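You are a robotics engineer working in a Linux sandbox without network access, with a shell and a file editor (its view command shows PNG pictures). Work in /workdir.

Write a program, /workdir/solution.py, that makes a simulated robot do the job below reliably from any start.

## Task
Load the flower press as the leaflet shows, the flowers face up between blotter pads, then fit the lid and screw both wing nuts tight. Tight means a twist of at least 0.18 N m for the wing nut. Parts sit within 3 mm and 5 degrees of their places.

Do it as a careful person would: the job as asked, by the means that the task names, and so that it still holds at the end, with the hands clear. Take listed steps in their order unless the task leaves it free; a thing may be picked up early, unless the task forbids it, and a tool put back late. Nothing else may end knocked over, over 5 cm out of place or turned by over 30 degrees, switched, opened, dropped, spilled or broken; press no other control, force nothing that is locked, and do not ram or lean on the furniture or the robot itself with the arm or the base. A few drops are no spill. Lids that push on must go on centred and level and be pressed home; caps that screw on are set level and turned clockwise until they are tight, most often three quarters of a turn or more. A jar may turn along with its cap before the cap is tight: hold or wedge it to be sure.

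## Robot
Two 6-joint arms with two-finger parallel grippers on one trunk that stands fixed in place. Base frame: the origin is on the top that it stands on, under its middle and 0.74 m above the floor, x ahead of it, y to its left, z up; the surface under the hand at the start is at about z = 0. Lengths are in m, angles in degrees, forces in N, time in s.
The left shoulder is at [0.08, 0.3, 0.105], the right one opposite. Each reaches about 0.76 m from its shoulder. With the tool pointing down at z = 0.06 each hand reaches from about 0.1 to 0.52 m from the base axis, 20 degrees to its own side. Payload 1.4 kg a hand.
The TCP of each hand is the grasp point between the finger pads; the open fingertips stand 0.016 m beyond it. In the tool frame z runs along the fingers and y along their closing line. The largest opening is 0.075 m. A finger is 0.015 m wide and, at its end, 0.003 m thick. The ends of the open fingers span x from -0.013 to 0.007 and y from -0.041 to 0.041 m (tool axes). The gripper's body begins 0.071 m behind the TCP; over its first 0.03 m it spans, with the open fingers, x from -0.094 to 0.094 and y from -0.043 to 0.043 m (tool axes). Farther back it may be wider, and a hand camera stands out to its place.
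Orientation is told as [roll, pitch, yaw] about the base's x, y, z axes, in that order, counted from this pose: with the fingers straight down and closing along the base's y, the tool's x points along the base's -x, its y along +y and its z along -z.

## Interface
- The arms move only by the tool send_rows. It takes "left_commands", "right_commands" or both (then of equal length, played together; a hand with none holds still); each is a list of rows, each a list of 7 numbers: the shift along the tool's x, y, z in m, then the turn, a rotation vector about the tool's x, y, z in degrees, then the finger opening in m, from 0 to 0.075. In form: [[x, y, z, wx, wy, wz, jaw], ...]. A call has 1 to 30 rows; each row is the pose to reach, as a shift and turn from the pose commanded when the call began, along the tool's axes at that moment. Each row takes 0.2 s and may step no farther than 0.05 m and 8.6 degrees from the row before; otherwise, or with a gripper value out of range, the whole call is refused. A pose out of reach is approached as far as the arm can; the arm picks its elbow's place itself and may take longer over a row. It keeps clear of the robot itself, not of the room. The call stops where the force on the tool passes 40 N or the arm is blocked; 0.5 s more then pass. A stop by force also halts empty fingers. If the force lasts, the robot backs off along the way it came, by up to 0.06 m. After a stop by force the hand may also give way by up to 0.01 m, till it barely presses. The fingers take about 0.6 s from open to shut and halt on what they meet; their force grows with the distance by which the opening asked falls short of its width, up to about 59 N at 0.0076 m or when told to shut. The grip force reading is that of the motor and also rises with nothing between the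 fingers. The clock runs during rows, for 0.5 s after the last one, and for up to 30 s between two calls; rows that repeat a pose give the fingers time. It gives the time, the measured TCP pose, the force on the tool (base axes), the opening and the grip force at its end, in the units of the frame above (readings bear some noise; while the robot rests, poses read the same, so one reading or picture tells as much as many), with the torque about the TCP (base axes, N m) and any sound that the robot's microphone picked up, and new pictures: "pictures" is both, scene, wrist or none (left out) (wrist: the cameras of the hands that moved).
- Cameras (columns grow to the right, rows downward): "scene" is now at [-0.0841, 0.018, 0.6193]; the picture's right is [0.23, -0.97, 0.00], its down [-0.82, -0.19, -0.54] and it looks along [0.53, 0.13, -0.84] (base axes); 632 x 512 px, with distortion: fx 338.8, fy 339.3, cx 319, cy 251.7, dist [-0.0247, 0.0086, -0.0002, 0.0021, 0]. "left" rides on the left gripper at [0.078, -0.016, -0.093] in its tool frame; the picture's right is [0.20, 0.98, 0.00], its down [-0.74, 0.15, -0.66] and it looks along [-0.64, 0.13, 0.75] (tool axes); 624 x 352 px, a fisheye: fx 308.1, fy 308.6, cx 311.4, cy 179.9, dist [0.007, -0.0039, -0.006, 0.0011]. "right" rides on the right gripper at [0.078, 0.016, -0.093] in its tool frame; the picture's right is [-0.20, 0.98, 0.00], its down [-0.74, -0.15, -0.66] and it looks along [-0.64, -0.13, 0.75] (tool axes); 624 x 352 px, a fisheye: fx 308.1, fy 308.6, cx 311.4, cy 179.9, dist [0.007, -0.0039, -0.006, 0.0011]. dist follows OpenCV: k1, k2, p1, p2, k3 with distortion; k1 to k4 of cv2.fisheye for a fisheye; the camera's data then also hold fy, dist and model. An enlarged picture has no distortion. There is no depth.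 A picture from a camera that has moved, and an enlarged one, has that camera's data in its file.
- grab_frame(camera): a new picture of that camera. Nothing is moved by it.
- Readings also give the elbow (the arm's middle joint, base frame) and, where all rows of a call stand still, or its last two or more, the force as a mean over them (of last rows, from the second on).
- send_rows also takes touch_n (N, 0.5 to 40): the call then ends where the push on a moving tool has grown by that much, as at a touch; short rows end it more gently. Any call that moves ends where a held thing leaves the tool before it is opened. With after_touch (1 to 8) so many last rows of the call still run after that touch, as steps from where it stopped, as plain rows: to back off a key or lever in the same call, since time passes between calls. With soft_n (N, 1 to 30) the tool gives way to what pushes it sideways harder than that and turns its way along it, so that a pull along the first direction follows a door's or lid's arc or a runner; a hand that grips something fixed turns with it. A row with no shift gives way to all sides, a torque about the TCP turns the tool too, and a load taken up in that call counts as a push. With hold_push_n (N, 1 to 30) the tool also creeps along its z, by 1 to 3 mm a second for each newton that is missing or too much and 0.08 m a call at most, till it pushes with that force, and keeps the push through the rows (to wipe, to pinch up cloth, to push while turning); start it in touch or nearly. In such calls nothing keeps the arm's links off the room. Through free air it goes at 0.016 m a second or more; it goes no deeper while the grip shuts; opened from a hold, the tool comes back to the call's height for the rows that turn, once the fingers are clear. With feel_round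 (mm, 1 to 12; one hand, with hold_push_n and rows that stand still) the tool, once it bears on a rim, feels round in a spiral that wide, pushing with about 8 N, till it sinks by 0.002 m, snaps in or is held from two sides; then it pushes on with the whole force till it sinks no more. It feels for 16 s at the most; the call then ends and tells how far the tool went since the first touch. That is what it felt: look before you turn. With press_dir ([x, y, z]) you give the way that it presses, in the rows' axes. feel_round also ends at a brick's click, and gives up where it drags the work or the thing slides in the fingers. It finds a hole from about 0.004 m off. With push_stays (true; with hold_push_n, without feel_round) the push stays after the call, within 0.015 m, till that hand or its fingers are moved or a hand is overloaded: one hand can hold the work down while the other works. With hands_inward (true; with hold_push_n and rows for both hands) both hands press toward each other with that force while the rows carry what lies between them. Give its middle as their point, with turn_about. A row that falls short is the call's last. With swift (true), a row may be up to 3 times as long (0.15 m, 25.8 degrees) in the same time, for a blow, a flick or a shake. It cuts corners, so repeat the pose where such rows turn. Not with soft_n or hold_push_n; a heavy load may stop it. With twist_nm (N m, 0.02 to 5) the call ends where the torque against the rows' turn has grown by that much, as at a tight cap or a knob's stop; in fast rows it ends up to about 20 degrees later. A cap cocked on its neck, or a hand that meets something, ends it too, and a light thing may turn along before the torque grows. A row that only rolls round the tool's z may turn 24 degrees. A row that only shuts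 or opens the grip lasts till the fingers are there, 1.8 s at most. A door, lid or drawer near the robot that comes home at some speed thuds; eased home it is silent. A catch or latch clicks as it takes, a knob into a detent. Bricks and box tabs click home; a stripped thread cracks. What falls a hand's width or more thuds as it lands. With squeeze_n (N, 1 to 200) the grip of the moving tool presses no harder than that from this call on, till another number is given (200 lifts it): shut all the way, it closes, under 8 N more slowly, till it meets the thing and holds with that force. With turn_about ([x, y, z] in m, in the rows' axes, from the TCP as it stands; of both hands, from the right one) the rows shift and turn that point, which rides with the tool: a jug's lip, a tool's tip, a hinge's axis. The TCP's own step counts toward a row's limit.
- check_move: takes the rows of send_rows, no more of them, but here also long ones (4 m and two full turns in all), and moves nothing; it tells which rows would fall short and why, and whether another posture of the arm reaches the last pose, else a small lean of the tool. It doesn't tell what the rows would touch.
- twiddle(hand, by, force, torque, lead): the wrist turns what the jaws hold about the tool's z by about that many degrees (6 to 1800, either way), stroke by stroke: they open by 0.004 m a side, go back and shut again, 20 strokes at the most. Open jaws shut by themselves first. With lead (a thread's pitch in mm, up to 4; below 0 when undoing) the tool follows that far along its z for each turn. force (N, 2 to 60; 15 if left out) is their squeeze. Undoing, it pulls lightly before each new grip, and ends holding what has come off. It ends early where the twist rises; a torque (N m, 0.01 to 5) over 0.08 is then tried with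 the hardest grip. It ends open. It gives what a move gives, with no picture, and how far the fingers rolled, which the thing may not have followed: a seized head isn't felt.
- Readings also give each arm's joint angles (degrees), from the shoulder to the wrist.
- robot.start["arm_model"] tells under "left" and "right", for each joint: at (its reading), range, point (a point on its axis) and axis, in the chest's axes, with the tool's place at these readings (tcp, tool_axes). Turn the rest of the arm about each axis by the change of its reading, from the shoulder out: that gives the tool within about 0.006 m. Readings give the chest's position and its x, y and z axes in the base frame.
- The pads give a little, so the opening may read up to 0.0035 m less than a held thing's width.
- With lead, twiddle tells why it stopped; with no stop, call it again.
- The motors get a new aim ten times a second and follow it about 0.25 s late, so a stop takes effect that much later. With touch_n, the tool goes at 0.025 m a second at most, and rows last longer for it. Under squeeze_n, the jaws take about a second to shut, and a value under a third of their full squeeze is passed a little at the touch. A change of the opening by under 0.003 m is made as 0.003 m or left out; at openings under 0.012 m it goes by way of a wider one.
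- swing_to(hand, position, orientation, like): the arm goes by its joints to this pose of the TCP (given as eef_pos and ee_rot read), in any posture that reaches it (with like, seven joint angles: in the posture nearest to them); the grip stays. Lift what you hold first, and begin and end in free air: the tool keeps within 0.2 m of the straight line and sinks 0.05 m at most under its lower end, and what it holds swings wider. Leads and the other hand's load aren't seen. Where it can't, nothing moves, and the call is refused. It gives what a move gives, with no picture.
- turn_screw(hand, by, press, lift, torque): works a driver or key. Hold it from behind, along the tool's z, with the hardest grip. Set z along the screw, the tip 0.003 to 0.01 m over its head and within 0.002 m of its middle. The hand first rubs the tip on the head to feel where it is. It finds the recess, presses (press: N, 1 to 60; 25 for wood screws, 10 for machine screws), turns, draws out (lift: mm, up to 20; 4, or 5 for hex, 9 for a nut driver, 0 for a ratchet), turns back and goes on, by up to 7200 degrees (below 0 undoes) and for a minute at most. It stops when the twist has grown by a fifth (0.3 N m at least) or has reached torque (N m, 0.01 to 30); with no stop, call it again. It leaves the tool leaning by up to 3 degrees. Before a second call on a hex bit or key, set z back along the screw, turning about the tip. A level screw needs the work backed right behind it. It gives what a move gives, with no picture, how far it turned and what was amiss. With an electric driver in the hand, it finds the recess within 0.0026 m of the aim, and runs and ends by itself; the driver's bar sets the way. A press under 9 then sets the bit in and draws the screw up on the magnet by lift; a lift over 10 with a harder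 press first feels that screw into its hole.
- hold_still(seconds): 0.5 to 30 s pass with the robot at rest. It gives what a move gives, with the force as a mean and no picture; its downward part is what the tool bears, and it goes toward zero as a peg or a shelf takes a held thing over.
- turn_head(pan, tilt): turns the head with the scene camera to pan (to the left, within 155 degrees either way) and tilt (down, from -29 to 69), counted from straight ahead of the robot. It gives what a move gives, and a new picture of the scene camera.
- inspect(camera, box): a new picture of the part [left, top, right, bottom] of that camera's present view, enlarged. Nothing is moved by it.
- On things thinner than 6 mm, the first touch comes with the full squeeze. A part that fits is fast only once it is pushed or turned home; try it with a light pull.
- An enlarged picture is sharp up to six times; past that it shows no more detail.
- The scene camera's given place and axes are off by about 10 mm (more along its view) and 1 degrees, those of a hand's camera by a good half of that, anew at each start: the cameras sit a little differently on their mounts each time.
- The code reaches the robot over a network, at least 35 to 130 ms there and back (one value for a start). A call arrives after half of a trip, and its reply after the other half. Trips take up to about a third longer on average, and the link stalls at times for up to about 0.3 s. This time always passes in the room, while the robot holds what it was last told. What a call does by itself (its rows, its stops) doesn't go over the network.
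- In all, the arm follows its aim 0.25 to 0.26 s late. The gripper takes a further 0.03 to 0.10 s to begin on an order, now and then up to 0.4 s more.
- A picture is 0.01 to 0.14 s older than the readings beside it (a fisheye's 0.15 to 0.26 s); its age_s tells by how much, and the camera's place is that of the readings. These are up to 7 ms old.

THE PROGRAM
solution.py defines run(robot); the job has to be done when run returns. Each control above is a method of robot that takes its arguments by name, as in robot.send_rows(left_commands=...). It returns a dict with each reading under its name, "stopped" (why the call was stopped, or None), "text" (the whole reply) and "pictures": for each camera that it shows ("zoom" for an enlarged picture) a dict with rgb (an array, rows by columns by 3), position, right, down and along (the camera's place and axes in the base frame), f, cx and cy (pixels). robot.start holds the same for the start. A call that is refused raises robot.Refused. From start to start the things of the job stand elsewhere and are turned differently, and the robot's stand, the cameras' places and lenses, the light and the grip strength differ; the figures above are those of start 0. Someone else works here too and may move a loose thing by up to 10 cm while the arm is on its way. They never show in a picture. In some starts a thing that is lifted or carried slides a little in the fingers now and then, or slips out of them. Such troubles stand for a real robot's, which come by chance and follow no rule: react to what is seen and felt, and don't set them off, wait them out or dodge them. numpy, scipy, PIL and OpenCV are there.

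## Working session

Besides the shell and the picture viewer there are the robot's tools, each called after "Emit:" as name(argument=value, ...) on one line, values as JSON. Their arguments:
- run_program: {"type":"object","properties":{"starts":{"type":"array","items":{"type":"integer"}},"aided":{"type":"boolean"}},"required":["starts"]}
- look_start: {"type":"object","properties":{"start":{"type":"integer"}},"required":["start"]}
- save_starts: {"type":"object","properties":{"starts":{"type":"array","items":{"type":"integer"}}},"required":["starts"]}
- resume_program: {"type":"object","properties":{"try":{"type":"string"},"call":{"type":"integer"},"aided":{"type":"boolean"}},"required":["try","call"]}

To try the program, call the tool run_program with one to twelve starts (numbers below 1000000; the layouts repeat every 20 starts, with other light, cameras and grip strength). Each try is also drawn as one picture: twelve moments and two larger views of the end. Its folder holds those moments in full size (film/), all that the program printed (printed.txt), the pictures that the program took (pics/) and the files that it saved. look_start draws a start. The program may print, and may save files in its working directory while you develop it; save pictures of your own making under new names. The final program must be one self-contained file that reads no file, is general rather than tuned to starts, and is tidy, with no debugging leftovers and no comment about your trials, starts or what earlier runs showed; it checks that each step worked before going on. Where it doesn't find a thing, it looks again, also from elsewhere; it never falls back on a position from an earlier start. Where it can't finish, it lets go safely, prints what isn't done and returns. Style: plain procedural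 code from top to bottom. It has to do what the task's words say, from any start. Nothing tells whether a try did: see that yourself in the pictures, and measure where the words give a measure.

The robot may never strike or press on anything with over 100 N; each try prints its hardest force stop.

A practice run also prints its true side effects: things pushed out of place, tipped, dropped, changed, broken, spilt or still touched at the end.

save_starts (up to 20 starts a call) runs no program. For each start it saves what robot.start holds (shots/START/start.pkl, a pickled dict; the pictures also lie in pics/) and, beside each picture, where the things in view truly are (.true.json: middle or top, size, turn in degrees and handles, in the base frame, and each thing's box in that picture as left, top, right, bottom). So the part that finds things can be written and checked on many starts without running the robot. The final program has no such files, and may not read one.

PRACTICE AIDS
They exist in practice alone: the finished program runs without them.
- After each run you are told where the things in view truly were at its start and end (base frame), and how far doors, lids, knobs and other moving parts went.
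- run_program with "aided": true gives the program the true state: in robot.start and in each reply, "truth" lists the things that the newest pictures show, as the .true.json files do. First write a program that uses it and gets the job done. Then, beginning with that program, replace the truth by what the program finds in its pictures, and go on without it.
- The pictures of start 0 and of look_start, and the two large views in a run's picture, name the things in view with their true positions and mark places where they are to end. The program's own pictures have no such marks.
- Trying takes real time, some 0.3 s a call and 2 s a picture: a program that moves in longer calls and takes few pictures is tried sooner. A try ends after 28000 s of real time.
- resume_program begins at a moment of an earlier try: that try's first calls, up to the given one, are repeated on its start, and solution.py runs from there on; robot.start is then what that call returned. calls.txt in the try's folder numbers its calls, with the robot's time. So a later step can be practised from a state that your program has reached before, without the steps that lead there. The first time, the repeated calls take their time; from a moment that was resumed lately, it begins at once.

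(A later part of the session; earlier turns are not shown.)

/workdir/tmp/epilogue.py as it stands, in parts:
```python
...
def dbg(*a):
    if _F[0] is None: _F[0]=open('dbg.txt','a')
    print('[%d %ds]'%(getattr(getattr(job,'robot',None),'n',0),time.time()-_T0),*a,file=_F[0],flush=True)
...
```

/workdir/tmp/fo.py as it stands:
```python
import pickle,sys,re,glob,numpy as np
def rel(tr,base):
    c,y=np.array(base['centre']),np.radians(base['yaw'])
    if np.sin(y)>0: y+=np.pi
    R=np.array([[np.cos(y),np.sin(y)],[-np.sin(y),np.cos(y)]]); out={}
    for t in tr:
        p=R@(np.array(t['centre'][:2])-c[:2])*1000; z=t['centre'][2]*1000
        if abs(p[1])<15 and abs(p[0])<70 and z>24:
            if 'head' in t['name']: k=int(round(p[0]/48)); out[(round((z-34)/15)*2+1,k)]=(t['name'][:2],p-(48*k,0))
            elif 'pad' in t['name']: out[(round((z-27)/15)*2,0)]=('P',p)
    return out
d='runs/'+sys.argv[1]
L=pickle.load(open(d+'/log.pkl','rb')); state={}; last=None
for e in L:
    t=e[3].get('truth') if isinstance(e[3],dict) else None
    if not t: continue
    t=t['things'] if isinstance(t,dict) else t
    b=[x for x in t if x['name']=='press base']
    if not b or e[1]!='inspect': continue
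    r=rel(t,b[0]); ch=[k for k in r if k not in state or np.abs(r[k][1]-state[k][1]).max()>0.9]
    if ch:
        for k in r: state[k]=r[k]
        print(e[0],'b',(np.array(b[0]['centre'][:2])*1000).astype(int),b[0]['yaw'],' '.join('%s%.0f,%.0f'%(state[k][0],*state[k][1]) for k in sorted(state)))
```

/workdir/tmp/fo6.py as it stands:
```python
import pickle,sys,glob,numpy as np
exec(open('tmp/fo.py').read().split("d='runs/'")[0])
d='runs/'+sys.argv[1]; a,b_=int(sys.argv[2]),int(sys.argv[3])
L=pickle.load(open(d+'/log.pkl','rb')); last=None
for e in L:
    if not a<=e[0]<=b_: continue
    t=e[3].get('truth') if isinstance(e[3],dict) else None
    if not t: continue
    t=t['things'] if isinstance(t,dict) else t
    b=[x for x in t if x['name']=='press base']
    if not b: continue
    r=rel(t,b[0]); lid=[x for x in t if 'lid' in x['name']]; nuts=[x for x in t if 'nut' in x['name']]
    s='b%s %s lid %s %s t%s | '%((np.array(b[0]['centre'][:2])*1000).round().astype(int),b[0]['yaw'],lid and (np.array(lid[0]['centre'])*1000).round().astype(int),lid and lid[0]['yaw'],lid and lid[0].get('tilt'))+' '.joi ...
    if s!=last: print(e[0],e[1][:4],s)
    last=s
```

View /workdir/runs/041_start58/film.png

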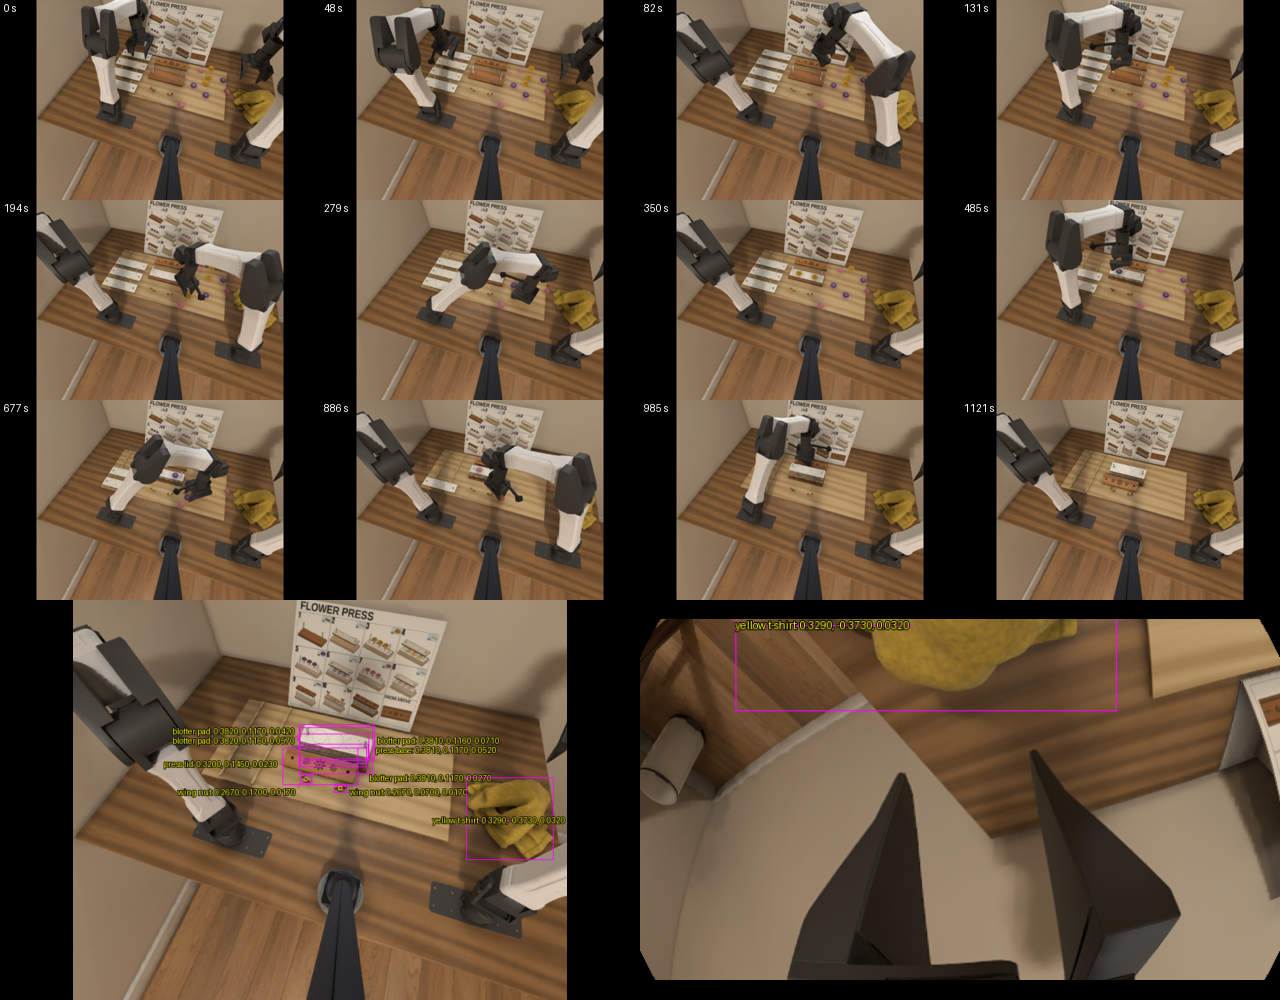

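```bash
cd /workdir; grep -h -B3 "left the tool" runs/0[2-4]*/dbg.txt | grep -v MISHAP | grep -B3 "left the tool" | grep -E "width|left the tool" | cut -c1-90 | paste - - | cut -c1-140 | head -60; grep -H "MISHAP" runs/041_*/dbg.txt | grep -v start58 | cut -c1-150
```

```text
[753 1782s] !! call 753 send_rows stopped in row 4 (left hand): the held thing left the to	[52 138s] width 0.0296 2.2
[53 142s] !! call 53 send_rows stopped in row 3 (left hand): the held thing left the tool;	[57 114s] !! call 57 send_rows stopped in row 1 (
[60 119s] !! call 60 send_rows stopped in row 1 (left hand): the held thing left the tool;	[63 123s] !! call 63 send_rows stopped in row 1 (
[120 294s] !! call 120 send_rows stopped in row 1 (right hand): the held thing left the to	[138 333s] !! call 138 send_rows stopped in row 1
[300 2881s] width 0.0353 1.5	[301 2883s] !! call 301 send_rows stopped in row 4 (right hand): the held thing left the t
[328 3110s] width 0.0353 0.9	[329 3131s] !! call 329 send_rows stopped in row 4 (left hand): the held thing left the to
[187 2888s] width 0.0321 4.4	[188 2936s] !! call 188 send_rows stopped in row 12 (left hand): the held thing left the t
[342 4685s] width 0.0351 1.9	[343 4689s] !! call 343 send_rows stopped in row 8 (right hand): the held thing left the t
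[84 252s] width 0.0333 0.8	[85 255s] !! call 85 send_rows stopped in row 8 (left hand): the held thing left the tool;
[376 1094s] width 0.0576 26.3	[377 1097s] !! call 377 send_rows stopped in row 6 (left hand): the held thing left the to
[98 283s] width 0.0328 1.9	[99 287s] !! call 99 send_rows stopped in row 9 (right hand): the held thing left the tool
[333 878s] width 0.0302 5.6	[334 884s] !! call 334 send_rows stopped in row 17 (left hand): the held thing left the to
[1028 2952s] !! call 1028 send_rows stopped in row 1 (left hand): the held thing left the 	[89 286s] width 0.0307 2.8
[90 292s] !! call 90 send_rows stopped in row 19 (left hand): the held thing left the tool	[139 399s] !! call 139 send_rows stopped in row 2
[135 517s] width 0.0317 2.6	[136 522s] !! call 136 send_rows stopped in row 18 (right hand): the held thing left the t
[195 670s] width 0.0328 3.2	[196 674s] !! call 196 send_rows stopped in row 12 (left hand): the held thing left the to
[265 860s] width 0.0317 3.7	[266 863s] !! call 266 send_rows stopped in row 6 (left hand): the held thing left the too
[314 1876s] width 0.0338 1.5	[315 1878s] !! call 315 send_rows stopped in row 4 (right hand): the held thing left the t
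[295 743s] width 0.0325 1.1	[296 746s] !! call 296 send_rows stopped in row 5 (left hand): the held thing left the too
[325 824s] width 0.0318 13.7	[326 826s] !! call 326 send_rows stopped in row 4 (left hand): the held thing left the too
[315 3093s] width 0.0303 0.6	[316 3096s] !! call 316 send_rows stopped in row 4 (left hand): the held thing left the to
[72 464s] width 0.0304 3.7	[73 469s] !! call 73 send_rows stopped in row 17 (left hand): the held thing left the tool
[112 841s] width 0.0315 2.6	[113 885s] !! call 113 send_rows stopped in row 8 (left hand): the held thing left the too
[49 123s] !! call 49 send_rows stopped in row 2 (right hand): the held thing left the tool	[52 128s] !! call 52 send_rows stopped in row 2 (
[55 132s] !! call 55 send_rows stopped in row 2 (right hand): the held thing left the tool	[58 136s] !! call 58 send_rows stopped in row 2 (
[61 140s] !! call 61 send_rows stopped in row 2 (right hand): the held thing left the tool	[67 149s] !! call 67 send_rows stopped in row 2 (
[70 153s] !! call 70 send_rows stopped in row 2 (right hand): the held thing left the tool	[73 157s] !! call 73 send_rows stopped in row 2 (
[126 222s] !! call 126 send_rows stopped in row 2 (left hand): the held thing left the too	[129 226s] !! call 129 send_rows stopped in row 2
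[132 230s] !! call 132 send_rows stopped in row 2 (left hand): the held thing left the too	[135 234s] !! call 135 send_rows stopped in row 2
[138 238s] !! call 138 send_rows stopped in row 2 (left hand): the held thing left the too	[195 378s] !! call 195 send_rows stopped in row 2
[198 383s] !! call 198 send_rows stopped in row 2 (left hand): the held thing left the too	[201 388s] !! call 201 send_rows stopped in row 2
[204 392s] !! call 204 send_rows stopped in row 2 (left hand): the held thing left the too	[207 397s] !! call 207 send_rows stopped in row 2
[210 402s] !! call 210 send_rows stopped in row 2 (left hand): the held thing left the too	[213 406s] !! call 213 send_rows stopped in row 2
[216 411s] !! call 216 send_rows stopped in row 2 (left hand): the held thing left the too	[219 416s] !! call 219 send_rows stopped in row 2
[222 420s] !! call 222 send_rows stopped in row 2 (left hand): the held thing left the too	[225 425s] !! call 225 send_rows stopped in row 2
[228 430s] !! call 228 send_rows stopped in row 2 (left hand): the held thing left the too	[234 439s] !! call 234 send_rows stopped in row 2
[237 443s] !! call 237 send_rows stopped in row 2 (left hand): the held thing left the too	[240 447s] !! call 240 send_rows stopped in row 2
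[243 451s] !! call 243 send_rows stopped in row 2 (left hand): the held thing left the too	[246 456s] !! call 246 send_rows stopped in row 2
[249 461s] !! call 249 send_rows stopped in row 2 (left hand): the held thing left the too	[252 465s] !! call 252 send_rows stopped in row 2
[255 470s] !! call 255 send_rows stopped in row 2 (left hand): the held thing left the too	[258 474s] !! call 258 send_rows stopped in row 2
[267 487s] !! call 267 send_rows stopped in row 2 (left hand): the held thing left the too	[270 491s] !! call 270 send_rows stopped in row 2
[276 498s] !! call 276 send_rows stopped in row 2 (left hand): the held thing left the too	[282 505s] !! call 282 send_rows stopped in row 2
[285 508s] !! call 285 send_rows stopped in row 2 (left hand): the held thing left the too	[291 515s] !! call 291 send_rows stopped in row 2
[294 518s] !! call 294 send_rows stopped in row 2 (left hand): the held thing left the too	[297 522s] !! call 297 send_rows stopped in row 2
[303 529s] !! call 303 send_rows stopped in row 2 (left hand): the held thing left the too	[309 536s] !! call 309 send_rows stopped in row 2
[312 540s] !! call 312 send_rows stopped in row 2 (left hand): the held thing left the too	[315 543s] !! call 315 send_rows stopped in row 2
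[318 547s] !! call 318 send_rows stopped in row 2 (left hand): the held thing left the too	[321 551s] !! call 321 send_rows stopped in row 2
[324 555s] !! call 324 send_rows stopped in row 2 (left hand): the held thing left the too	[327 559s] !! call 327 send_rows stopped in row 2
[330 563s] !! call 330 send_rows stopped in row 2 (left hand): the held thing left the too	[343 587s] !! call 343 send_rows stopped in row 2
[349 595s] !! call 349 send_rows stopped in row 2 (right hand): the held thing left the to	[355 602s] !! call 355 send_rows stopped in row 2
[358 605s] !! call 358 send_rows stopped in row 2 (right hand): the held thing left the to	[364 613s] !! call 364 send_rows stopped in row 2
[411 667s] !! call 411 send_rows stopped in row 2 (right hand): the held thing left the to	[417 676s] !! call 417 send_rows stopped in row 2
[423 686s] !! call 423 send_rows stopped in row 2 (right hand): the held thing left the to	[426 691s] !! call 426 send_rows stopped in row 2
[429 696s] !! call 429 send_rows stopped in row 2 (right hand): the held thing left the to	[432 701s] !! call 432 send_rows stopped in row 2
[50 119s] !! call 50 send_rows stopped in row 2 (left hand): the held thing left the tool;	[53 123s] !! call 53 send_rows stopped in row 2 (
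[56 127s] !! call 56 send_rows stopped in row 2 (left hand): the held thing left the tool;	[59 132s] !! call 59 send_rows stopped in row 2 (
[62 136s] !! call 62 send_rows stopped in row 2 (left hand): the held thing left the tool;	[65 140s] !! call 65 send_rows stopped in row 2 (
[68 144s] !! call 68 send_rows stopped in row 2 (left hand): the held thing left the tool;	[71 148s] !! call 71 send_rows stopped in row 2 (
[74 152s] !! call 74 send_rows stopped in row 2 (left hand): the held thing left the tool;	[77 156s] !! call 77 send_rows stopped in row 2 (
[80 160s] !! call 80 send_rows stopped in row 2 (left hand): the held thing left the tool;	[83 163s] !! call 83 send_rows stopped in row 2 (
runs/041_start53/dbg.txt:[91 308s] MISHAP the flower is no longer where it was
runs/041_start56/dbg.txt:[79 287s] MISHAP the flower is no longer where it was
runs/041_start56/dbg.txt:[301 882s] MISHAP the flower has slipped
runs/041_start57/dbg.txt:[464 1301s] MISHAP the hand would not come to its place
runs/041_start59/dbg.txt:[262 772s] MISHAP the flower has slipped
runs/041_start59/dbg.txt:[397 1109s] MISHAP stopped in row 10 (left hand): the held thing left the tool; the commanded pose is now the measured one
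runs/041_start59/dbg.txt:[418 1162s] MISHAP stopped in row 5 (left hand): the held thing left the tool; the commanded pose is now the measured one
runs/041_start61/dbg.txt:[487 1322s] MISHAP the hand would not come to its place
runs/041_start66/dbg.txt:[70 268s] MISHAP the flower is no longer where it was
runs/041_start66/dbg.txt:[391 1131s] MISHAP the left hand cannot reach [0.396 0.06  0.115]
```

```bash
cd /workdir; awk '/CHECKPOINT pink/{f=1} /SCREW/{f=0} f' runs/041_start59/dbg.txt | cut -c1-150 | head -90; python3 tmp/fo6.py 041_start59 370 460 | cut -c1-170; echo; python3 tmp/fo6.py 041_start58 416 484 | cut -c1-170
```

```text
[372 1046s] CHECKPOINT pink_372
[372 1046s] grip cost 0.3 [ 0.05 -0.02  8.5 ] tilt 0 yaw 90
[375 1053s] take pad 0.98 153 [-2.22 -0.61  1.12  0.03 -0.18 -0.23]
[375 1053s] grip cost 0.3 [ 0.05 -0.04  8.5 ] tilt 0 yaw 90
[376 1057s]    glide [0.67 1.53 6.56 8.61 0.91 0.75] [-0.12  0.35 -0.03  0.06  0.13 -0.03]
[377 1060s] width 0.0552 23.1
[380 1075s] held pad 0.91 140 1 [ 0.13  0.45 -5.55 -0.66  0.11  0.4 ]
[381 1078s]    glide [0.94 0.91 1.32 1.   1.28 0.97] [ 1.87 -0.8   0.26  0.08 -0.1  -0.09]
[382 1080s]    glide [0.12 0.   0.   0.42 0.41 0.  ] [ 0.98 -1.02 -0.06 -0.03  0.2  -0.06]
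[383 1082s]    glide [0.06 0.   0.   0.31 0.06 0.  ] [-0.53 -0.21 -0.22  0.16  0.59 -0.06]
[384 1083s]    glide [0.08 0.   0.06 0.   0.   0.  ] [ 0.12  0.02 -0.21  0.16  0.59  0.05]
[385 1086s] first [ 0.08  0.69 -2.11  0.16  0.59  0.16]
[386 1086s] held pad 0.92 141 1 [ 0.03 -0.08 -0.13 -0.05 -0.01  0.01]
[387 1089s] down [ 0.05  0.89 -0.97  0.2   0.61  0.21]
[391 1095s] press 1.00 58 [ 0.71  0.57  0.17 -0.06  0.    0.15]
[391 1095s] on top pad 0.99 177 [-0.23 -1.62  0.32 -0.23  0.09 -0.47]
[391 1095s] CHECKPOINT pad51
[391 1095s] grip cost 0.0 [0.  0.  6.5] tilt 0 yaw -90
[393 1099s] take lid 0.99 175 [ 0.19 -0.43  0.55  0.09 -0.14  0.02]
[393 1099s] grip cost 0.0 [ 0.01 -0.02  6.5 ] tilt 0 yaw -90
[394 1102s]    glide [0.79 1.5  6.16 6.94 0.7  0.99] [ 0.38  0.24 -1.77  0.56  0.29 -0.07]
[395 1103s]    glide [0.   0.2  0.08 0.21 0.15 0.  ] [ 0.11  0.39 -1.27  0.56  0.29 -0.07]
[396 1105s] width 0.0575 23.5
[397 1109s] !! call 397 send_rows stopped in row 10 (left hand): the held thing left the tool; the commanded pose is now the measured one
[397 1109s] MISHAP stopped in row 10 (left hand): the held thing left the tool; the commanded pose is now the measured one
[402 1114s] press 1.00 58 [-0.8  -0.41  0.49 -0.1   0.01 -0.13]
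[402 1114s] on top lid 0.10 15 [ 0.65 -2.85  1.85  0.19 -0.24 -1.64]
[404 1116s] press 1.00 58 [ 0.16 -0.24  0.11 -0.08  0.01 -0.05]
[410 1126s] grip cost 6.0 [1.61 0.01 7.01] tilt 7 yaw -89
[413 1134s] take lid 1.00 176 [ 0.23 -0.33  0.94 -0.25 -0.17 -0.02]
[413 1135s] grip cost 5.5 [ 1.58 -0.01  7.01] tilt 7 yaw -89
[414 1144s]    glide [0.71 1.3  6.05 7.52 0.65 0.77] [-3.14  0.76 -3.77  0.35  0.86 -0.02]
[415 1149s]    glide [0.11 0.27 0.46 0.   0.   0.18] [-3.01  1.15 -3.17  0.35  0.85  0.04]
[416 1155s]    glide [0.05 0.17 0.48 0.   0.   0.21] [-0.26 -0.36  1.19  0.07  0.55  0.01]
[417 1159s] width 0.0575 23.5
[418 1162s] !! call 418 send_rows stopped in row 5 (left hand): the held thing left the tool; the commanded pose is now the measured one
[418 1162s] MISHAP stopped in row 5 (left hand): the held thing left the tool; the commanded pose is now the measured one
[424 1170s] press 1.00 57 [-3.28  0.61  0.26 -0.06 -0.    1.4 ]
[424 1170s] on top lid 0.15 21 [-3.81 -3.11  0.42 -0.23  0.91 -0.52]
[426 1174s] press 1.00 58 [-0.02  0.43  0.1  -0.08  0.02  0.01]
[437 1192s] grip cost 5.5 [0.03 0.   6.5 ] tilt 0 yaw 92
[439 1197s] take lid 1.00 175 [-0.24 -0.74  0.44 -0.25  0.2  -0.12]
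[439 1197s] grip cost 5.7 [0.   0.02 6.5 ] tilt 0 yaw 92
[440 1200s]    glide [0.82 1.49 5.53 7.4  0.87 1.03] [-0.61  0.83 -2.06  0.17  0.38 -0.19]
[441 1202s]    glide [0.07 0.19 0.11 0.   0.32 0.  ] [-0.93 -0.17 -0.55 -0.2   0.33 -0.19]
[442 1204s] width 0.0575 23.2
[445 1222s] held lid 0.94 157 1 [-0.45 -0.27 -0.39 -0.08  0.18  0.04]
[446 1226s]    glide [ 0.7  -0.03  2.66  2.51  1.1   0.81] [ 0.51  1.23 -0.96  0.21 -0.02  0.11]
[447 1228s]    glide [0.   0.13 0.11 0.   0.42 0.1 ] [ 1.12  0.08  0.34 -0.12 -0.18  0.11]
[448 1230s]    glide [0.05 0.   0.   0.2  0.38 0.16] [ 0.74 -0.41  0.19 -0.28 -0.04  0.11]
[449 1232s]    glide [0.06 0.   0.   0.2  0.2  0.17] [ 0.1  -0.39  0.37 -0.29  0.15  0.1 ]
[450 1233s]    glide [0.15 0.   0.   0.08 0.24 0.24] [-0.21  0.16  0.35 -0.3   0.44  0.  ]
[451 1236s] first [ 0.05  0.09  0.25 -0.31  0.44  0.  ]
[452 1237s] held lid 0.93 156 1 [ 0.04 -0.04 -0.05 -0.03 -0.04 -0.  ]
[453 1242s] down [ 0.66 -0.61  0.19 -0.33  0.42  0.  ]
[457 1249s] press 1.00 58 [ 0.59  0.24  0.03 -0.09  0.01  0.12]
[457 1249s] on top lid 0.94 130 [-0.52  1.07  0.45 -0.07  0.21  0.17]
[457 1249s] CHECKPOINT lid63
370 send b[325 121] -89.0 lid [439 120  14] -90.0 t0 | y1,1 y-1,0 y1,-1 p1,2 p0,1 p0,1 p1,1 p2,2 p1,1 | 17/-110
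397 send b[325 121] -89.0 lid [406 134  14] -89.0 t0 | y1,1 y-1,0 y1,-1 p1,2 p0,1 p0,1 p1,1 p2,2 p1,1 | 17/-110
414 send b[325 121] -89.0 lid [406 134  14] -89.0 t0 | y1,1 y-1,0 y1,-1 p1,2 p0,1 p1,1 p1,-1 p1,-0 p1,0 | 17/-110
415 send b[325 121] -89.0 lid [406 134  14] -89.0 t0 | y1,1 y-1,0 y1,-1 p1,1 p0,1 p1,1 p1,-1 p1,-1 p1,0 | 17/-110
416 send b[322 121] -88.0 lid [406 134  14] -89.0 t0 | y-0,1 y-1,0 y1,-1 p1,1 p0,1 p0,1 p-0,-3 p1,-3 p1,-3 | 17/-110
417 send b[322 121] -88.0 lid [407 134  14] -89.0 t0 | y-0,1 y-1,0 y1,-1 p1,1 p0,1 p0,1 p1,-4 p1,-3 p1,-3 | 17/-110
418 send b[322 121] -88.0 lid [410 132  14] -88.0 t0 | y-0,1 y-1,0 y1,-1 p1,1 p0,1 p0,1 p1,-4 p1,-3 p1,-3 | 17/-110
443 send b[322 121] -88.0 lid [305 319 116] -169.0 t1 | y-0,1 y-1,0 y1,-1 p1,1 p0,1 p0,1 p1,-4 p1,-3 p1,-3 | 17/-110
444 send b[322 121] -88.0 lid [324 121 116] 92.0 t1 | y-0,1 y-1,0 y1,-1 p1,1 p0,1 p0,1 p1,-4 p1,-3 p1,-3 | 17/-110
446 send b[322 121] -88.0 lid [322 120 106] 92.0 t0 | y-0,1 y-1,0 y1,-1 p1,1 p0,1 p0,1 p1,-4 p1,-3 p1,-3 | 17/-110
447 send b[322 121] -88.0 lid [322 121 104] 92.0 t0 | y-0,1 y-1,0 y1,-1 p1,1 p0,1 p0,1 p1,-4 p1,-3 p1,-3 | 17/-110
448 send b[322 121] -88.0 lid [322 122 105] 92.0 t0 | y-0,1 y-1,0 y1,-1 p1,1 p0,1 p0,1 p1,-4 p1,-3 p1,-3 | 17/-110
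449 send b[322 121] -88.0 lid [323 122 105] 92.0 t0 | y-0,1 y-1,0 y1,-1 p1,1 p0,1 p0,1 p1,-4 p1,-3 p1,-3 | 17/-110
450 send b[322 121] -88.0 lid [323 121 105] 93.0 t0 | y-0,1 y-1,0 y1,-1 p1,1 p0,1 p0,1 p1,-4 p1,-3 p1,-3 | 17/-110
451 send b[322 121] -88.0 lid [323 121  93] 92.0 t0 | y-0,1 y-1,0 y1,-1 p1,1 p0,1 p0,1 p1,-4 p1,-3 p1,-3 | 17/-110
453 send b[322 121] -88.0 lid [322 122  81] 92.0 t0 | y-0,1 y-1,0 y0,-1 p1,1 p0,1 p0,1 p-0,-4 p1,-3 p1,-3 | 17/-110
454 send b[322 121] -88.0 lid [322 122  80] 93.0 t0 | y-0,1 y-1,0 y0,-1 p1,1 p0,1 p0,1 p-0,-4 p1,-3 p1,-3 | 17/-110

416 insp b[377 120] -90.0 lid [489 120  14] -90.0 t0 | y-0,0 y0,0 y0,1 p1,1 p1,1 p1,1 p1,0 p1,1 p1,1 | 17/-110
421 send b[377 120] -90.0 lid [488 120  14] -90.0 t0 | y-0,0 y0,0 y0,1 p1,1 p1,1 p1,1 p1,0 p1,1 p1,1 | 17/-110
422 send b[377 120] -90.0 lid [306 322 110] -163.0 t1 | y-0,0 y0,0 y0,1 p1,1 p1,1 p1,1 p1,0 p1,1 p1,1 | 17/-110
423 send b[377 120] -90.0 lid [319 146  24] 90.0 t20 | y-0,0 y0,0 y0,1 p1,1 p1,1 p1,1 p-0,3 p1,1 p1,3 | 17/-110
433 send b[377 120] -90.0 lid [319 146  24] 90.0 t20 | y-0,0 y0,0 y0,1 p1,1 p1,1 p1,1 p-0,5 p1,3 p1,3 | 17/-110
434 send b[377 120] -90.0 lid [319 146  24] 90.0 t20 | y-0,0 y0,1 y0,1 p1,1 p1,1 p1,1 p-0,5 p1,4 p1,3 | 17/-110
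436 send b[378 120] -90.0 lid [319 146  24] 90.0 t20 | y1,0 y1,-0 y0,1 p2,1 p1,-0 p1,-0 p1,5 p1,5 p2,3 | 17/-110
438 send b[378 120] -90.0 lid [319 146  24] 90.0 t20 | y1,0 y1,-0 y0,1 p2,1 p1,1 p1,-0 p1,7 p2,6 p2,4 | 17/-110
444 send b[378 120] -90.0 lid [319 146  24] 90.0 t20 | y1,0 y1,-0 y0,1 p2,1 p2,1 p2,-0 p1,7 p2,7 p2,5 | 17/-110
445 send b[378 119] -90.0 lid [319 146  24] 90.0 t20 | y-0,0 y0,0 y-1,1 p1,1 p1,1 p1,-0 p1,8 p1,7 p1,5 | 17/-110
446 insp b[378 119] -90.0 lid [320 146  24] 90.0 t20 | y-0,0 y0,0 y-1,1 p1,1 p1,1 p1,-0 p1,8 p1,7 p1,5 | 17/-110
447 send b[379 119] -90.0 lid [320 145  24] 90.0 t20 | y1,0 y0,0 y0,1 p2,1 p1,-0 p1,-0 p2,8 p2,7 p2,5 | 17/-110
449 send b[379 119] -90.0 lid [320 145  24] 90.0 t20 | y1,0 y0,0 y0,1 p2,1 p2,1 p1,1 p2,10 p2,9 p3,8 | 17/-110
455 send b[379 119] -90.0 lid [320 145  24] 90.0 t20 | y1,0 y0,0 y0,1 p2,1 p2,1 p1,1 p2,11 p2,9 p3,9 | 17/-110
458 send b[379 119] -90.0 lid [320 145  23] 90.0 t19 | y1,1 y1,1 y1,2 p3,2 p2,2 p2,1 p3,12 p3,10 p4,10 | 17/-110
460 send b[379 119] -90.0 lid [320 145  23] 90.0 t19 | y1,1 y1,1 y1,2 p3,3 p2,3 p2,2 p3,13 p3,12 p4,12 | 17/-110
466 send b[379 119] -90.0 lid [320 145  23] 90.0 t19 | y1,1 y1,1 y1,2 p3,3 p2,3 p2,2 p3,14 p3,12 p4,12 | 17/-110
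467 send b[379 118] -90.0 lid [320 145  23] 90.0 t19 | y-0,1 y0,1 y-0,2 p2,3 p1,3 p1,2 p2,14 p2,13 p3,12 | 17/-110
469 send b[380 118] -90.0 lid [320 145  23] 90.0 t19 | y1,0 y0,1 y-0,1 p2,3 p2,2 p2,2 p3,14 p3,12 p3,12 | 17/-110
471 send b[380 118] -90.0 lid [320 145  23] 90.0 t19 | y1,1 y1,1 y-0,1 p2,4 p2,3 p2,2 p3,13 p4,14 | 17/-110
477 send b[380 118] -90.0 lid [320 145  23] 90.0 t19 | y1,1 y1,1 y-0,1 p2,3 p2,3 p2,2 p3,14 p4,14 | 17/-110
478 send b[380 118] -90.0 lid [320 145  23] 90.0 t19 | y1,1 y1,1 y-0,2 p2,4 p2,3 p2,2 p3,14 p4,14 | 17/-110
480 send b[381 117] -90.0 lid [320 145  23] 90.0 t19 | y0,0 y0,0 y0,1 p2,3 p2,2 p1,2 p3,14 | 17/-110
482 send b[381 117] -90.0 lid [320 145  23] 90.0 t19 | y0,0 y0,0 y0,1 p2,4 p2,3 p1,2 | 17/-110
```

```bash
cd /workdir; cat > tmp/sl.py <<'E'
import glob,re,sys,numpy as np
n={'pad':0,'lid':0}; fl=0
for f in sorted(glob.glob('runs/0[2-9]*/dbg.txt')):
    kind=None; first=False; ev=[]
    for l in open(f):
        m=re.match(r'\[(\d+) (\d+)s\] (.*)',l)
        if not m: continue
        c,s=m.group(1),m.group(3)
        if s.startswith('take '): kind=s.split()[1]; first=True
        if s.startswith(('flower ','SCREW','CHECKPOINT')): kind=None
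        if kind and s.startswith('width'): n[kind]+=1
        if kind and s.startswith('held '):
            v=np.array(s[s.index('[')+1:s.index(']')].split(),float)
            if np.abs(v[:3]).max()>2.2 or np.abs(v[3:]).max()>2.5: ev.append('%s %s slide %s'%(c,kind,v.round(1)))
        if kind and s.startswith('MISHAP'): ev.append('%s %s %s'%(c,kind,s[7:75]))
        if 'MISHAP' in s and ('slipped' in s or 'left the tool' in s) and not kind: ev.append('f')
    if any(e!='f' for e in ev): print(f[5:-8],'other slips',ev.count('f'),*['\n     '+e for e in ev if e!='f'][:4])
print(n)
E
python3 tmp/sl.py
```

```text
029_start12 other slips 1 
     377 lid stopped in row 6 (left hand): the held thing left the tool; the comm
029_start4 other slips 3 
     461 lid slide [ 0.   0.3 -0.4 -5.6 -0.7 -0.4]
029_start7 other slips 1 
     406 lid slide [ 0.2  0.3 -0.4 -5.9  3.5  0.1]
034_start14 other slips 2 
     192 pad slide [ 0.1 -0.3 -0.5 -2.8  0.1 -0.3]
034_start18 other slips 2 
     405 pad slide [ 0.  -0.4 -2.3 -0.4  0.4  0.2]
034_start19 other slips 2 
     164 pad slide [-0.7 -0.1 -5.9 -0.3  0.8 -0.2] 
     423 pad slide [ 0.2  0.5 -4.3 -0.6 -0.1 -0.2]
035_start27 other slips 0 
     66 pad slide [-0.   0.2  1.2 -4.  -0.2  0.1] 
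     367 pad slide [-0.   0.1 -0.2 -2.8 -0.  -0. ]
039_start25 other slips 0 
     185 pad slide [ 0.4 -0.1 -3.2 -0.1  0.1  0.3]
040_start43 other slips 0 
     52 pad slide [ 1.   0.5 -2.3  3.3 -0.2  0.5] 
     421 lid slide [ 0.6  0.7 -2.6 -0.6 -0.1  0.4] 
     433 lid stopped in row 14 (left hand): the held thing left the tool; the com
040_start45 other slips 1 
     432 pad stopped in row 10 (left hand): the held thing left the tool; the com
040_start46 other slips 0 
     159 pad slide [ 0.3  0.6 -3.9 -0.2 -0.1  0.2]
040_start51 other slips 0 
     381 pad slide [ 0.4  0.4 -2.5 -0.6 -0.2  0.3]
041_start53 other slips 0 
     54 pad slide [ 0.8 -0.9 -8.2  6.7  0.4  0.3]
041_start58 other slips 1 
     423 lid stopped in row 25 (left hand): the held thing left the tool; the com 
     436 lid the hand has met something 
     447 lid the hand has met something 
     458 lid the hand has met something
041_start59 other slips 1 
     380 pad slide [ 0.1  0.4 -5.6 -0.7  0.1  0.4] 
     397 lid stopped in row 10 (left hand): the held thing left the tool; the com 
     418 lid stopped in row 5 (left hand): the held thing left the tool; the comm
041_start61 other slips 0 
     435 lid slide [-0.5 -0.4 -5.6 -0.9 -0.4 -0.4]
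041_start66 other slips 0 
     52 pad slide [-0.1  0.1  0.9 -2.9 -1.  -0.1]
{'pad': 245, 'lid': 59}
```

```bash
cd /workdir; ls *.py *.sh tmp/*.sh tmp/res* 2>/dev/null; sed -n 100,160p src/40_edges.py
```

```text
build.sh
core.py
dev.py
devrun.py
dv.py
final.py
fit0.py
kin.py
lint.py
mkdev.sh
mont.py
plot.py
show.py
solution.py
strip.py
tmp/nl.sh
tmp/ns.sh
        if usable.sum() < 12:
            return Bag(T=guess, share=0.0, count=0, information=prior * 0)
        local = apply(inverse(T), points[usable])
        found, normal, scale = found[usable], normal[usable], max(0.5, search / 4)
        for _ in range(4):
            points = apply(T, local)
            pixel = project(view, points)
            miss = ((found - pixel) * normal).sum(1)
            slope = np.stack([((project(view, points + 1e-5 * axis) - pixel) * normal).sum(1) / 1e-5
                              for axis in np.eye(3)], 1)
            J = np.c_[slope, np.cross(points - T[:3, 3], slope)]
            weight = 1 / (1 + (miss / scale) ** 2) / (2 * scale) ** 2
            information = J.T @ (weight[:, None] * J)
            T = nudged(T, np.linalg.solve(information + prior, J.T @ (weight * miss) + prior @ gap(guess, T)))
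    count = int((np.abs(miss) < 1.0).sum())
    return Bag(T=T, share=count / visible.sum(), count=count, information=information)


def fit_slab(view, kind, T, spread, searches=SEARCH, **options):
    edges = slab_edges(kind, apply(inverse(T), view.T[:3, 3]), **options)
    return fit_shape(view, T, edges, spread, searches)


def search_slab(view, kind, T, spread, **options):
    """Fits a slab whose pose is only roughly known, from several first guesses if need be."""
    fits = [fit_slab(view, kind, T, spread, WIDE_SEARCH, **options)]
    for along, across, turn in ((0, 5, 4), (0, -5, -4), (0, 5, -4), (0, -5, 4), (8, 0, 0), (-8, 0, 0),
                                (0, 11, 0), (0, -11, 0)):
        if fits[-1].share > 0.8:
            break
        fits.append(fit_slab(view, kind, T @ level(along / 1000, across / 1000, 0, turn * DEG), spread, **options))
    return max(fits, key=lambda fit: fit.share)


def slab_candidates(view, kind, centre, half_x, half_y, z, count, yaws=np.arange(0, 180, 4) * DEG):
    """The poses at which a slab's colour and size fit the picture best."""
    cell = 0.003
    length, width, thick = SLAB[kind]
    grid = ground_grid(centre, half_x + 0.12, half_y + 0.12, z - (0 if kind == "pad" else thick / 2), cell)
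    pixels = project(view, grid)
    evidence = (2 * sample(likeness(view, kind), pixels) - 1) * sample(view.clear, pixels)
    offsets = ground_grid((0, 0), 0.126, 0.126, 0, cell)
    scores = []
    for yaw in yaws:
        local = np.abs(offsets @ spin(yaw * UP))
        beyond = np.maximum(local[..., 0] - length, local[..., 1] - width - (0 if kind == "pad" else 0.004))
        inside, rim, ring = beyond < 0, (beyond < 0) & (beyond > -0.01), (beyond > 0) & (beyond < 0.01)
        kernel = 0.25 * inside / inside.sum() + 0.25 * rim / rim.sum() - 0.5 * ring / ring.sum()
        scores.append(cv2.filter2D(evidence, -1, kernel.astype(np.float32), borderType=cv2.BORDER_CONSTANT))
    best, turn = np.max(scores, 0), np.argmax(scores, 0)
    best[(np.abs(grid[..., :2] - centre[:2]) > (half_x, half_y)).any(-1)] = -1
    poses = []
    while len(poses) < count and best.max() > 0.15:
        at = np.unravel_index(best.argmax(), best.shape)
        poses.append(level(*grid[at][:2], z, yaws[turn[at]]))
        best[np.linalg.norm(grid - grid[at], axis=-1) < 0.045] = -1
    return poses
```

```bash
cd /workdir; ls; wc -l src/*; cat src/60_slabs.py
```

```text
__pycache__
build.sh
core.py
dev.py
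devrun.py
dv.py
final.py
fit0.py
kin.py
lint.py
mkdev.sh
mont.py
pics
plot.py
runs
shots
show.py
solution.py
src
src_040
start0
strip.py
tmp
    59 src/00_head.py
    80 src/10_geom.py
   379 src/20_arm.py
   138 src/30_cam.py
   158 src/40_edges.py
   191 src/45_small.py
   216 src/50_calib.py
   269 src/55_bench.py
   235 src/60_slabs.py
   215 src/70_flowers.py
   361 src/80_nuts.py
    65 src/90_run.py
  2366 total
# ---------------------------------------------------------------- the press, its pads and its lid

NEAR = (0.004, 0.004, 0.001, 0.3 * DEG, 0.3 * DEG, 2 * DEG)
ON_TOP = (0.003, 0.003, 0.003, 2 * DEG, 2 * DEG, 2 * DEG)
HELD = (0.006, 0.006, 0.004, 6 * DEG, 6 * DEG, 4 * DEG)


def set_press(T):
    """Notes the base's pose, with its x the way the left hand faces when it works there."""
    way = azimuth(job.left, T[:2, 3]) - 20 * DEG
    job.press = level(*T[:2, 3], RESTING_TOP["base"], way + wrap(heading(T) - way, np.pi))
    job.bolts = np.vstack([np.linspace(apply(job.press, (side * BOLT_X, 0, 0)), bolt_tip(side), 13)
                           for side in (-1, 1)])


def stack_top():
    return RESTING_TOP["base"] + job.stack


def find_press():
    """Looks for a press that has been moved, by the slab on its top."""
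    for look in lookouts():
        loose = [T for poses in job.slabs.values() for T in poses]
        for fit in find_slabs(look, job.top_kind, 2, loose, stack_top(), 0.45):
            if abs(fit.T[2, 3] - stack_top()) < 0.012:
                set_press(fit.T)
                park(job.right)
                return
    raise Trouble("the press was not found")


def look_at_press():
    """Finds the base anew with the left hand's camera, and gives the view."""
    arm = job.left
    park(job.right)
    for _ in attempts(3, "the press could not be made out"):
        goal = hand_over(apply(job.press, (-0.073, -0.02, 0)), job.travel_z - TIP, heading(job.press) + 11 * DEG)
        travel(arm, leaned(arm, goal, 30 * DEG) if reach(arm, goal) is None else goal, exact=True, jaw=OPEN)
        view = hand_view(arm, apply(job.press, box_corners(0.115, 0.05, -0.015, 0.075)))
        keep("press", view, T=job.press, stack=job.stack)
        rim = Bag(**vars(view))
        if job.stack:
            hide(rim, apply(job.press, box_corners(0.1, 0.028, 0, job.stack + FLOWER_H)), 4)
        for side in job.nuts_on:
            hide(rim, apply(job.press, box_corners(0.017, 0.017, job.stack, job.stack + 0.028) + (side * BOLT_X, 0, 0)))
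        for spread, searches in ((NEAR, SEARCH), (3 * np.array(NEAR), WIDE_SEARCH)):
            fit = fit_slab(rim, "base", job.press, spread, searches, bolts_from=job.stack)
            dbg("press %.2f" % fit.share, fit.count, mm(gap(fit.T, job.press)))
            if fit.share > 0.7 and fit.count > 30:
                set_press(fit.T)
                return view
        find_press()


def next_slab(kind):
    """The pose of the loose pad or lid that is to go on next."""
    if not job.slabs[kind]:
        for look in lookouts():
            job.slabs[kind] = [fit.T for fit in find_slabs(look, kind, 1, [job.press])]
            if job.slabs[kind]:
                break
        else:
            raise Trouble("the %s was not found" % kind)
        park(job.right)
    job.slabs[kind].sort(key=lambda T: -T[0, 3])
    return job.slabs[kind].pop(0)


def over_press(kind, hold, underside):
    """The tool's pose that holds the slab level and true to the bolts, with its underside at a height."""
    T = level(*job.press[:2, 3], underside + SLAB[kind][2], heading(job.press))
    return T @ level(0, 0, 0, 0 if hold[0, 0] < 0 else np.pi) @ inverse(hold)


def slab_grip(kind, T):
    """The pose in which the left hand best takes a resting slab across its width."""
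    arm, points, options = job.left, obstacles(), []
    floor = BOARD_TOP if T[2, 3] - SLAB[kind][2] > 0.004 else 0.0
    slope = np.arcsin(T[2, 0]) * (tilt(T) > 2 * DEG)
    for yaw, sense in ((heading(T), 1), (heading(T) + np.pi, -1)):
        for shift in np.arange(-0.04, 0.041, 0.01):
            for lean in np.array([0, 7, 14, 21]) * DEG:
                place = apply(T, (shift, 0, 0))
                tip_z = max(place[2] - (0.0075 if kind == "pad" else 0.0095), floor + 0.0015)
                grip = hand_over(place, tip_z, yaw, lean + sense * slope)
                hover, down = (over_press(kind, inverse(grip) @ T, z) for z in (BOLT_TOP + 0.018, stack_top()))
                cost = (20 * abs(shift) + 3 * lean + 0.1 * abs(wrap(yaw - heading(job.press)))
                        + crowding(arm, grip, OPEN, points) + crowding(arm, down, OPEN, job.bolts)
                        + 10 * (reach(arm, hover) is None))
                options.append(Bag(T=grip, cost=cost))
    grip = first_in_reach(arm, options, 4 * DEG)
    if grip is None:
        raise Mishap("the %s lies out of reach" % kind)
    dbg("grip cost %.1f" % grip.cost, mm(apply(inverse(T), grip.T[:3, 3])), "tilt %.0f yaw %.0f" % (tilt(grip.T) / DEG, facing(grip.T) / DEG))
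    return grip.T


def holds_slab(kind):
    return job.left.jaw == 0 and abs(job.left.width - 2 * SLAB[kind][1] + 0.001) < 0.004


def take_slab(kind, T):
    """Picks up a pad or the lid; gives its pose in the hand and the pose in which it was taken."""
    arm, grip = job.left, slab_grip(kind, T)
    for looks in range(3):
        travel(arm, above(arm, grip, 0.035), exact=True, jaw=OPEN)
        view = hand_view(arm, apply(T, box_corners(0.11, 0.04, -0.005, 0.005)))
        fit = search_slab(view, kind, T, LOOSE)
        keep("take_" + kind, view, T0=T, T=fit.T)
        dbg("take", kind, "%.2f" % fit.share, fit.count, mm(gap(fit.T, T)))
        if fit.share < 0.65:
            raise Mishap("the %s is no longer where it was" % kind)
        T, grip = fit.T, slab_grip(kind, fit.T)
        if np.linalg.norm(gap(grip, tool(arm))[3:]) < 20 * DEG:
            break
    approach(arm, grip, 0.0012, 0.016, span=0.04)
    set_jaw(arm, 0.0, squeeze_n=25)
    dbg("width", arm.width, arm.reply["left_grasp_force"])
    if not holds_slab(kind):
        raise Mishap("the %s was not gripped" % kind)
    return inverse(tool(arm)) @ T, tool(arm)


def slab_in_hand(kind, hold):
    """Looks how the held slab sits in the hand now."""
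    arm, tip = job.left, pose(p=(0, 0, TIP - 0.004))
    if not holds_slab(kind):
        raise Mishap("the %s slipped out" % kind)
    view, fits = hand_view(arm, apply(tool(arm) @ hold, box_corners(0.115, 0.035, -0.015, 0.015))), []
    for shift, pitch in ((0, 0), (0, 9), (0, -9), (0.012, 0), (-0.012, 0), (0, 18), (0, -18)):
        slid = nudged(tip, np.array([shift, 0, 0, 0, pitch * DEG, 0])) @ inverse(tip)
        fits.append(fit_slab(view, kind, tool(arm) @ slid @ hold, HELD, WIDE_SEARCH))
        if fits[-1].share > 0.8:
            break
    fit = max(fits, key=lambda fit: fit.share)
    keep("held_" + kind, view, T0=tool(arm) @ hold, T=fit.T)
    dbg("held", kind, "%.2f" % fit.share, fit.count, len(fits), mm(gap(fit.T, tool(arm) @ hold)))
    if fit.share < 0.6:
        raise Mishap("the %s has slid in the hand" % kind)
    return inverse(tool(arm)) @ fit.T


def swing_over(goal, **options):
    """Carries a held slab to a pose above the bolts; a wide turn is made well clear of the leaflet."""
    arm = job.left
    here, via = tool(arm), np.r_[arm.points[0][:2] + (0.25, 0.02), TRAVEL_Z + 0.004]
    way = way_up(arm, here, via[2])
    if abs(wrap(facing(here) - facing(goal))) > 45 * DEG:
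        way += in_reach(arm, [pose(here[:3, :3], via), pose(goal[:3, :3], via)])
    move(arm, way + way_up(arm, goal, TRAVEL_Z)[::-1] + [goal], 0.025, **options)


def fit_over_bolts(kind, hold):
    """Carries the held slab to the press, threads it on both bolts and sets it down."""
    arm = job.left
    swing_over(above(arm, over_press(kind, hold, BOLT_TOP + 0.003), 0.011), exact=True)
    for attempt in range(6):
        hold = slab_in_hand(kind, hold)
        aside = np.r_[ring(0.0012 * (attempt > 1), 0, 4)[attempt % 4], 0, 0, 0]
        approach(arm, nudged(over_press(kind, hold, BOLT_TOP + 0.003), aside), 0.0005, 0.009, hold[:3, 3], BOLT_X)
        move(arm, [raised(tool(arm), -0.012)], 0.003)
        dbg("first", mm(gap(over_press(kind, hold, BOLT_TOP - 0.009) @ hold, tool(arm) @ hold)))
        hold = slab_in_hand(kind, hold)
        if apply(tool(arm) @ hold, [(x, 0, -SLAB[kind][2]) for x in (-BOLT_X, BOLT_X)])[:, 2].max() < BOLT_TOP - 0.004:
            break
        dbg("MISSED")
        keep("scene_miss", scene_view(apply(job.press, box_corners(0.125, 0.06, -0.02, 0.08))), T=tool(arm) @ hold, press=job.press)
        again = above(arm, over_press(kind, hold, BOLT_TOP + 0.003), 0.011)
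        move(arm, [raised(tool(arm), 0.015), again], 0.005, exact=True)
    else:
        raise Mishap("the %s would not go over the bolts" % kind)
    bed = job.top + (0.002 if job.stack == 0 else 0.0008 + FLOWER_H * bool(job.layer))
    move(arm, [raised(tool(arm), over_press(kind, hold, bed)[2, 3] - tool(arm)[2, 3])], 0.005)
    dbg("down", mm(gap(over_press(kind, hold, bed) @ hold, tool(arm) @ hold)))
    set_jaw(arm, 0.07)
    move(arm, [raised(tool(arm), 0.015)], 0.005)


def put_back(kind, grip):
    """Takes a slab that is still in the hand back to where it was picked up."""
    try:
        if holds_slab(kind):
            swing_over(raised(grip, 0.02))
            move(job.left, [raised(grip, 0.003)], 0.005)
    except Mishap:
        pass


def fit_top(view, kind):
    """Fits the slab on top of the stack. The lid's edges do not show against the base, nor behind a nut."""
    top, view = raised(job.press, job.stack), Bag(**vars(view))
    if kind == "lid":
        face = covered(view, [box_corners(0.1, 0.024, -0.001, 0)], top)
        view.clear = view.clear * (face | ~covered(view, [box_corners(0.108, 0.043, -0.015, 0)], job.press))
        for x in (-BOLT_X, BOLT_X):
            hide(view, apply(top, np.vstack([ring(0.017, 0.02, 12), ring(0.012, 0, 12)]) + (x, 0, 0)))
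    return fit_slab(view, kind, top, ON_TOP, holes=False)


def slab_is_on(kind):
    """Looks whether a new slab lies true on the stack, and notes it if so."""
    below = job.stack
    job.stack += SLAB[kind][2] + FLOWER_H * bool(job.layer)
    fit = fit_top(look_at_press(), kind)
    off = gap(fit.T, raised(job.press, job.stack))
    dbg("on top", kind, "%.2f" % fit.share, fit.count, mm(off))
    if fit.share < 0.7 or np.abs(off[:2]).max() > 0.004 or abs(off[2]) > 0.004 or tilt(fit.T) > 3 * DEG:
        job.stack = below
        return False
    job.top, job.top_kind, job.layer = fit.T[2, 3], kind, []
    return True


def add_slab(kind):
    """Puts a pad or the lid on the stack."""
    colour = job.layer and job.layer[0].kind
    for attempt in attempts(6, "the %s could not be fitted" % kind):
        grip = None
        try:
            if attempt and colour:
                add_flowers(colour)
            elif attempt or job.stack == 0:
                look_at_press()
            hold, grip = take_slab(kind, next_slab(kind))
            fit_over_bolts(kind, hold)
        except Mishap as mishap:
            dbg("MISHAP", mishap)
            keep("scene_mishap", scene_view(box_corners(0.2, 0.3, 0, 0.02) + (0.33, 0.2, 0)))
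            if grip is not None:
                put_back(kind, grip)
            back_off(job.left)
        if grip is not None and slab_is_on(kind):
            return
```

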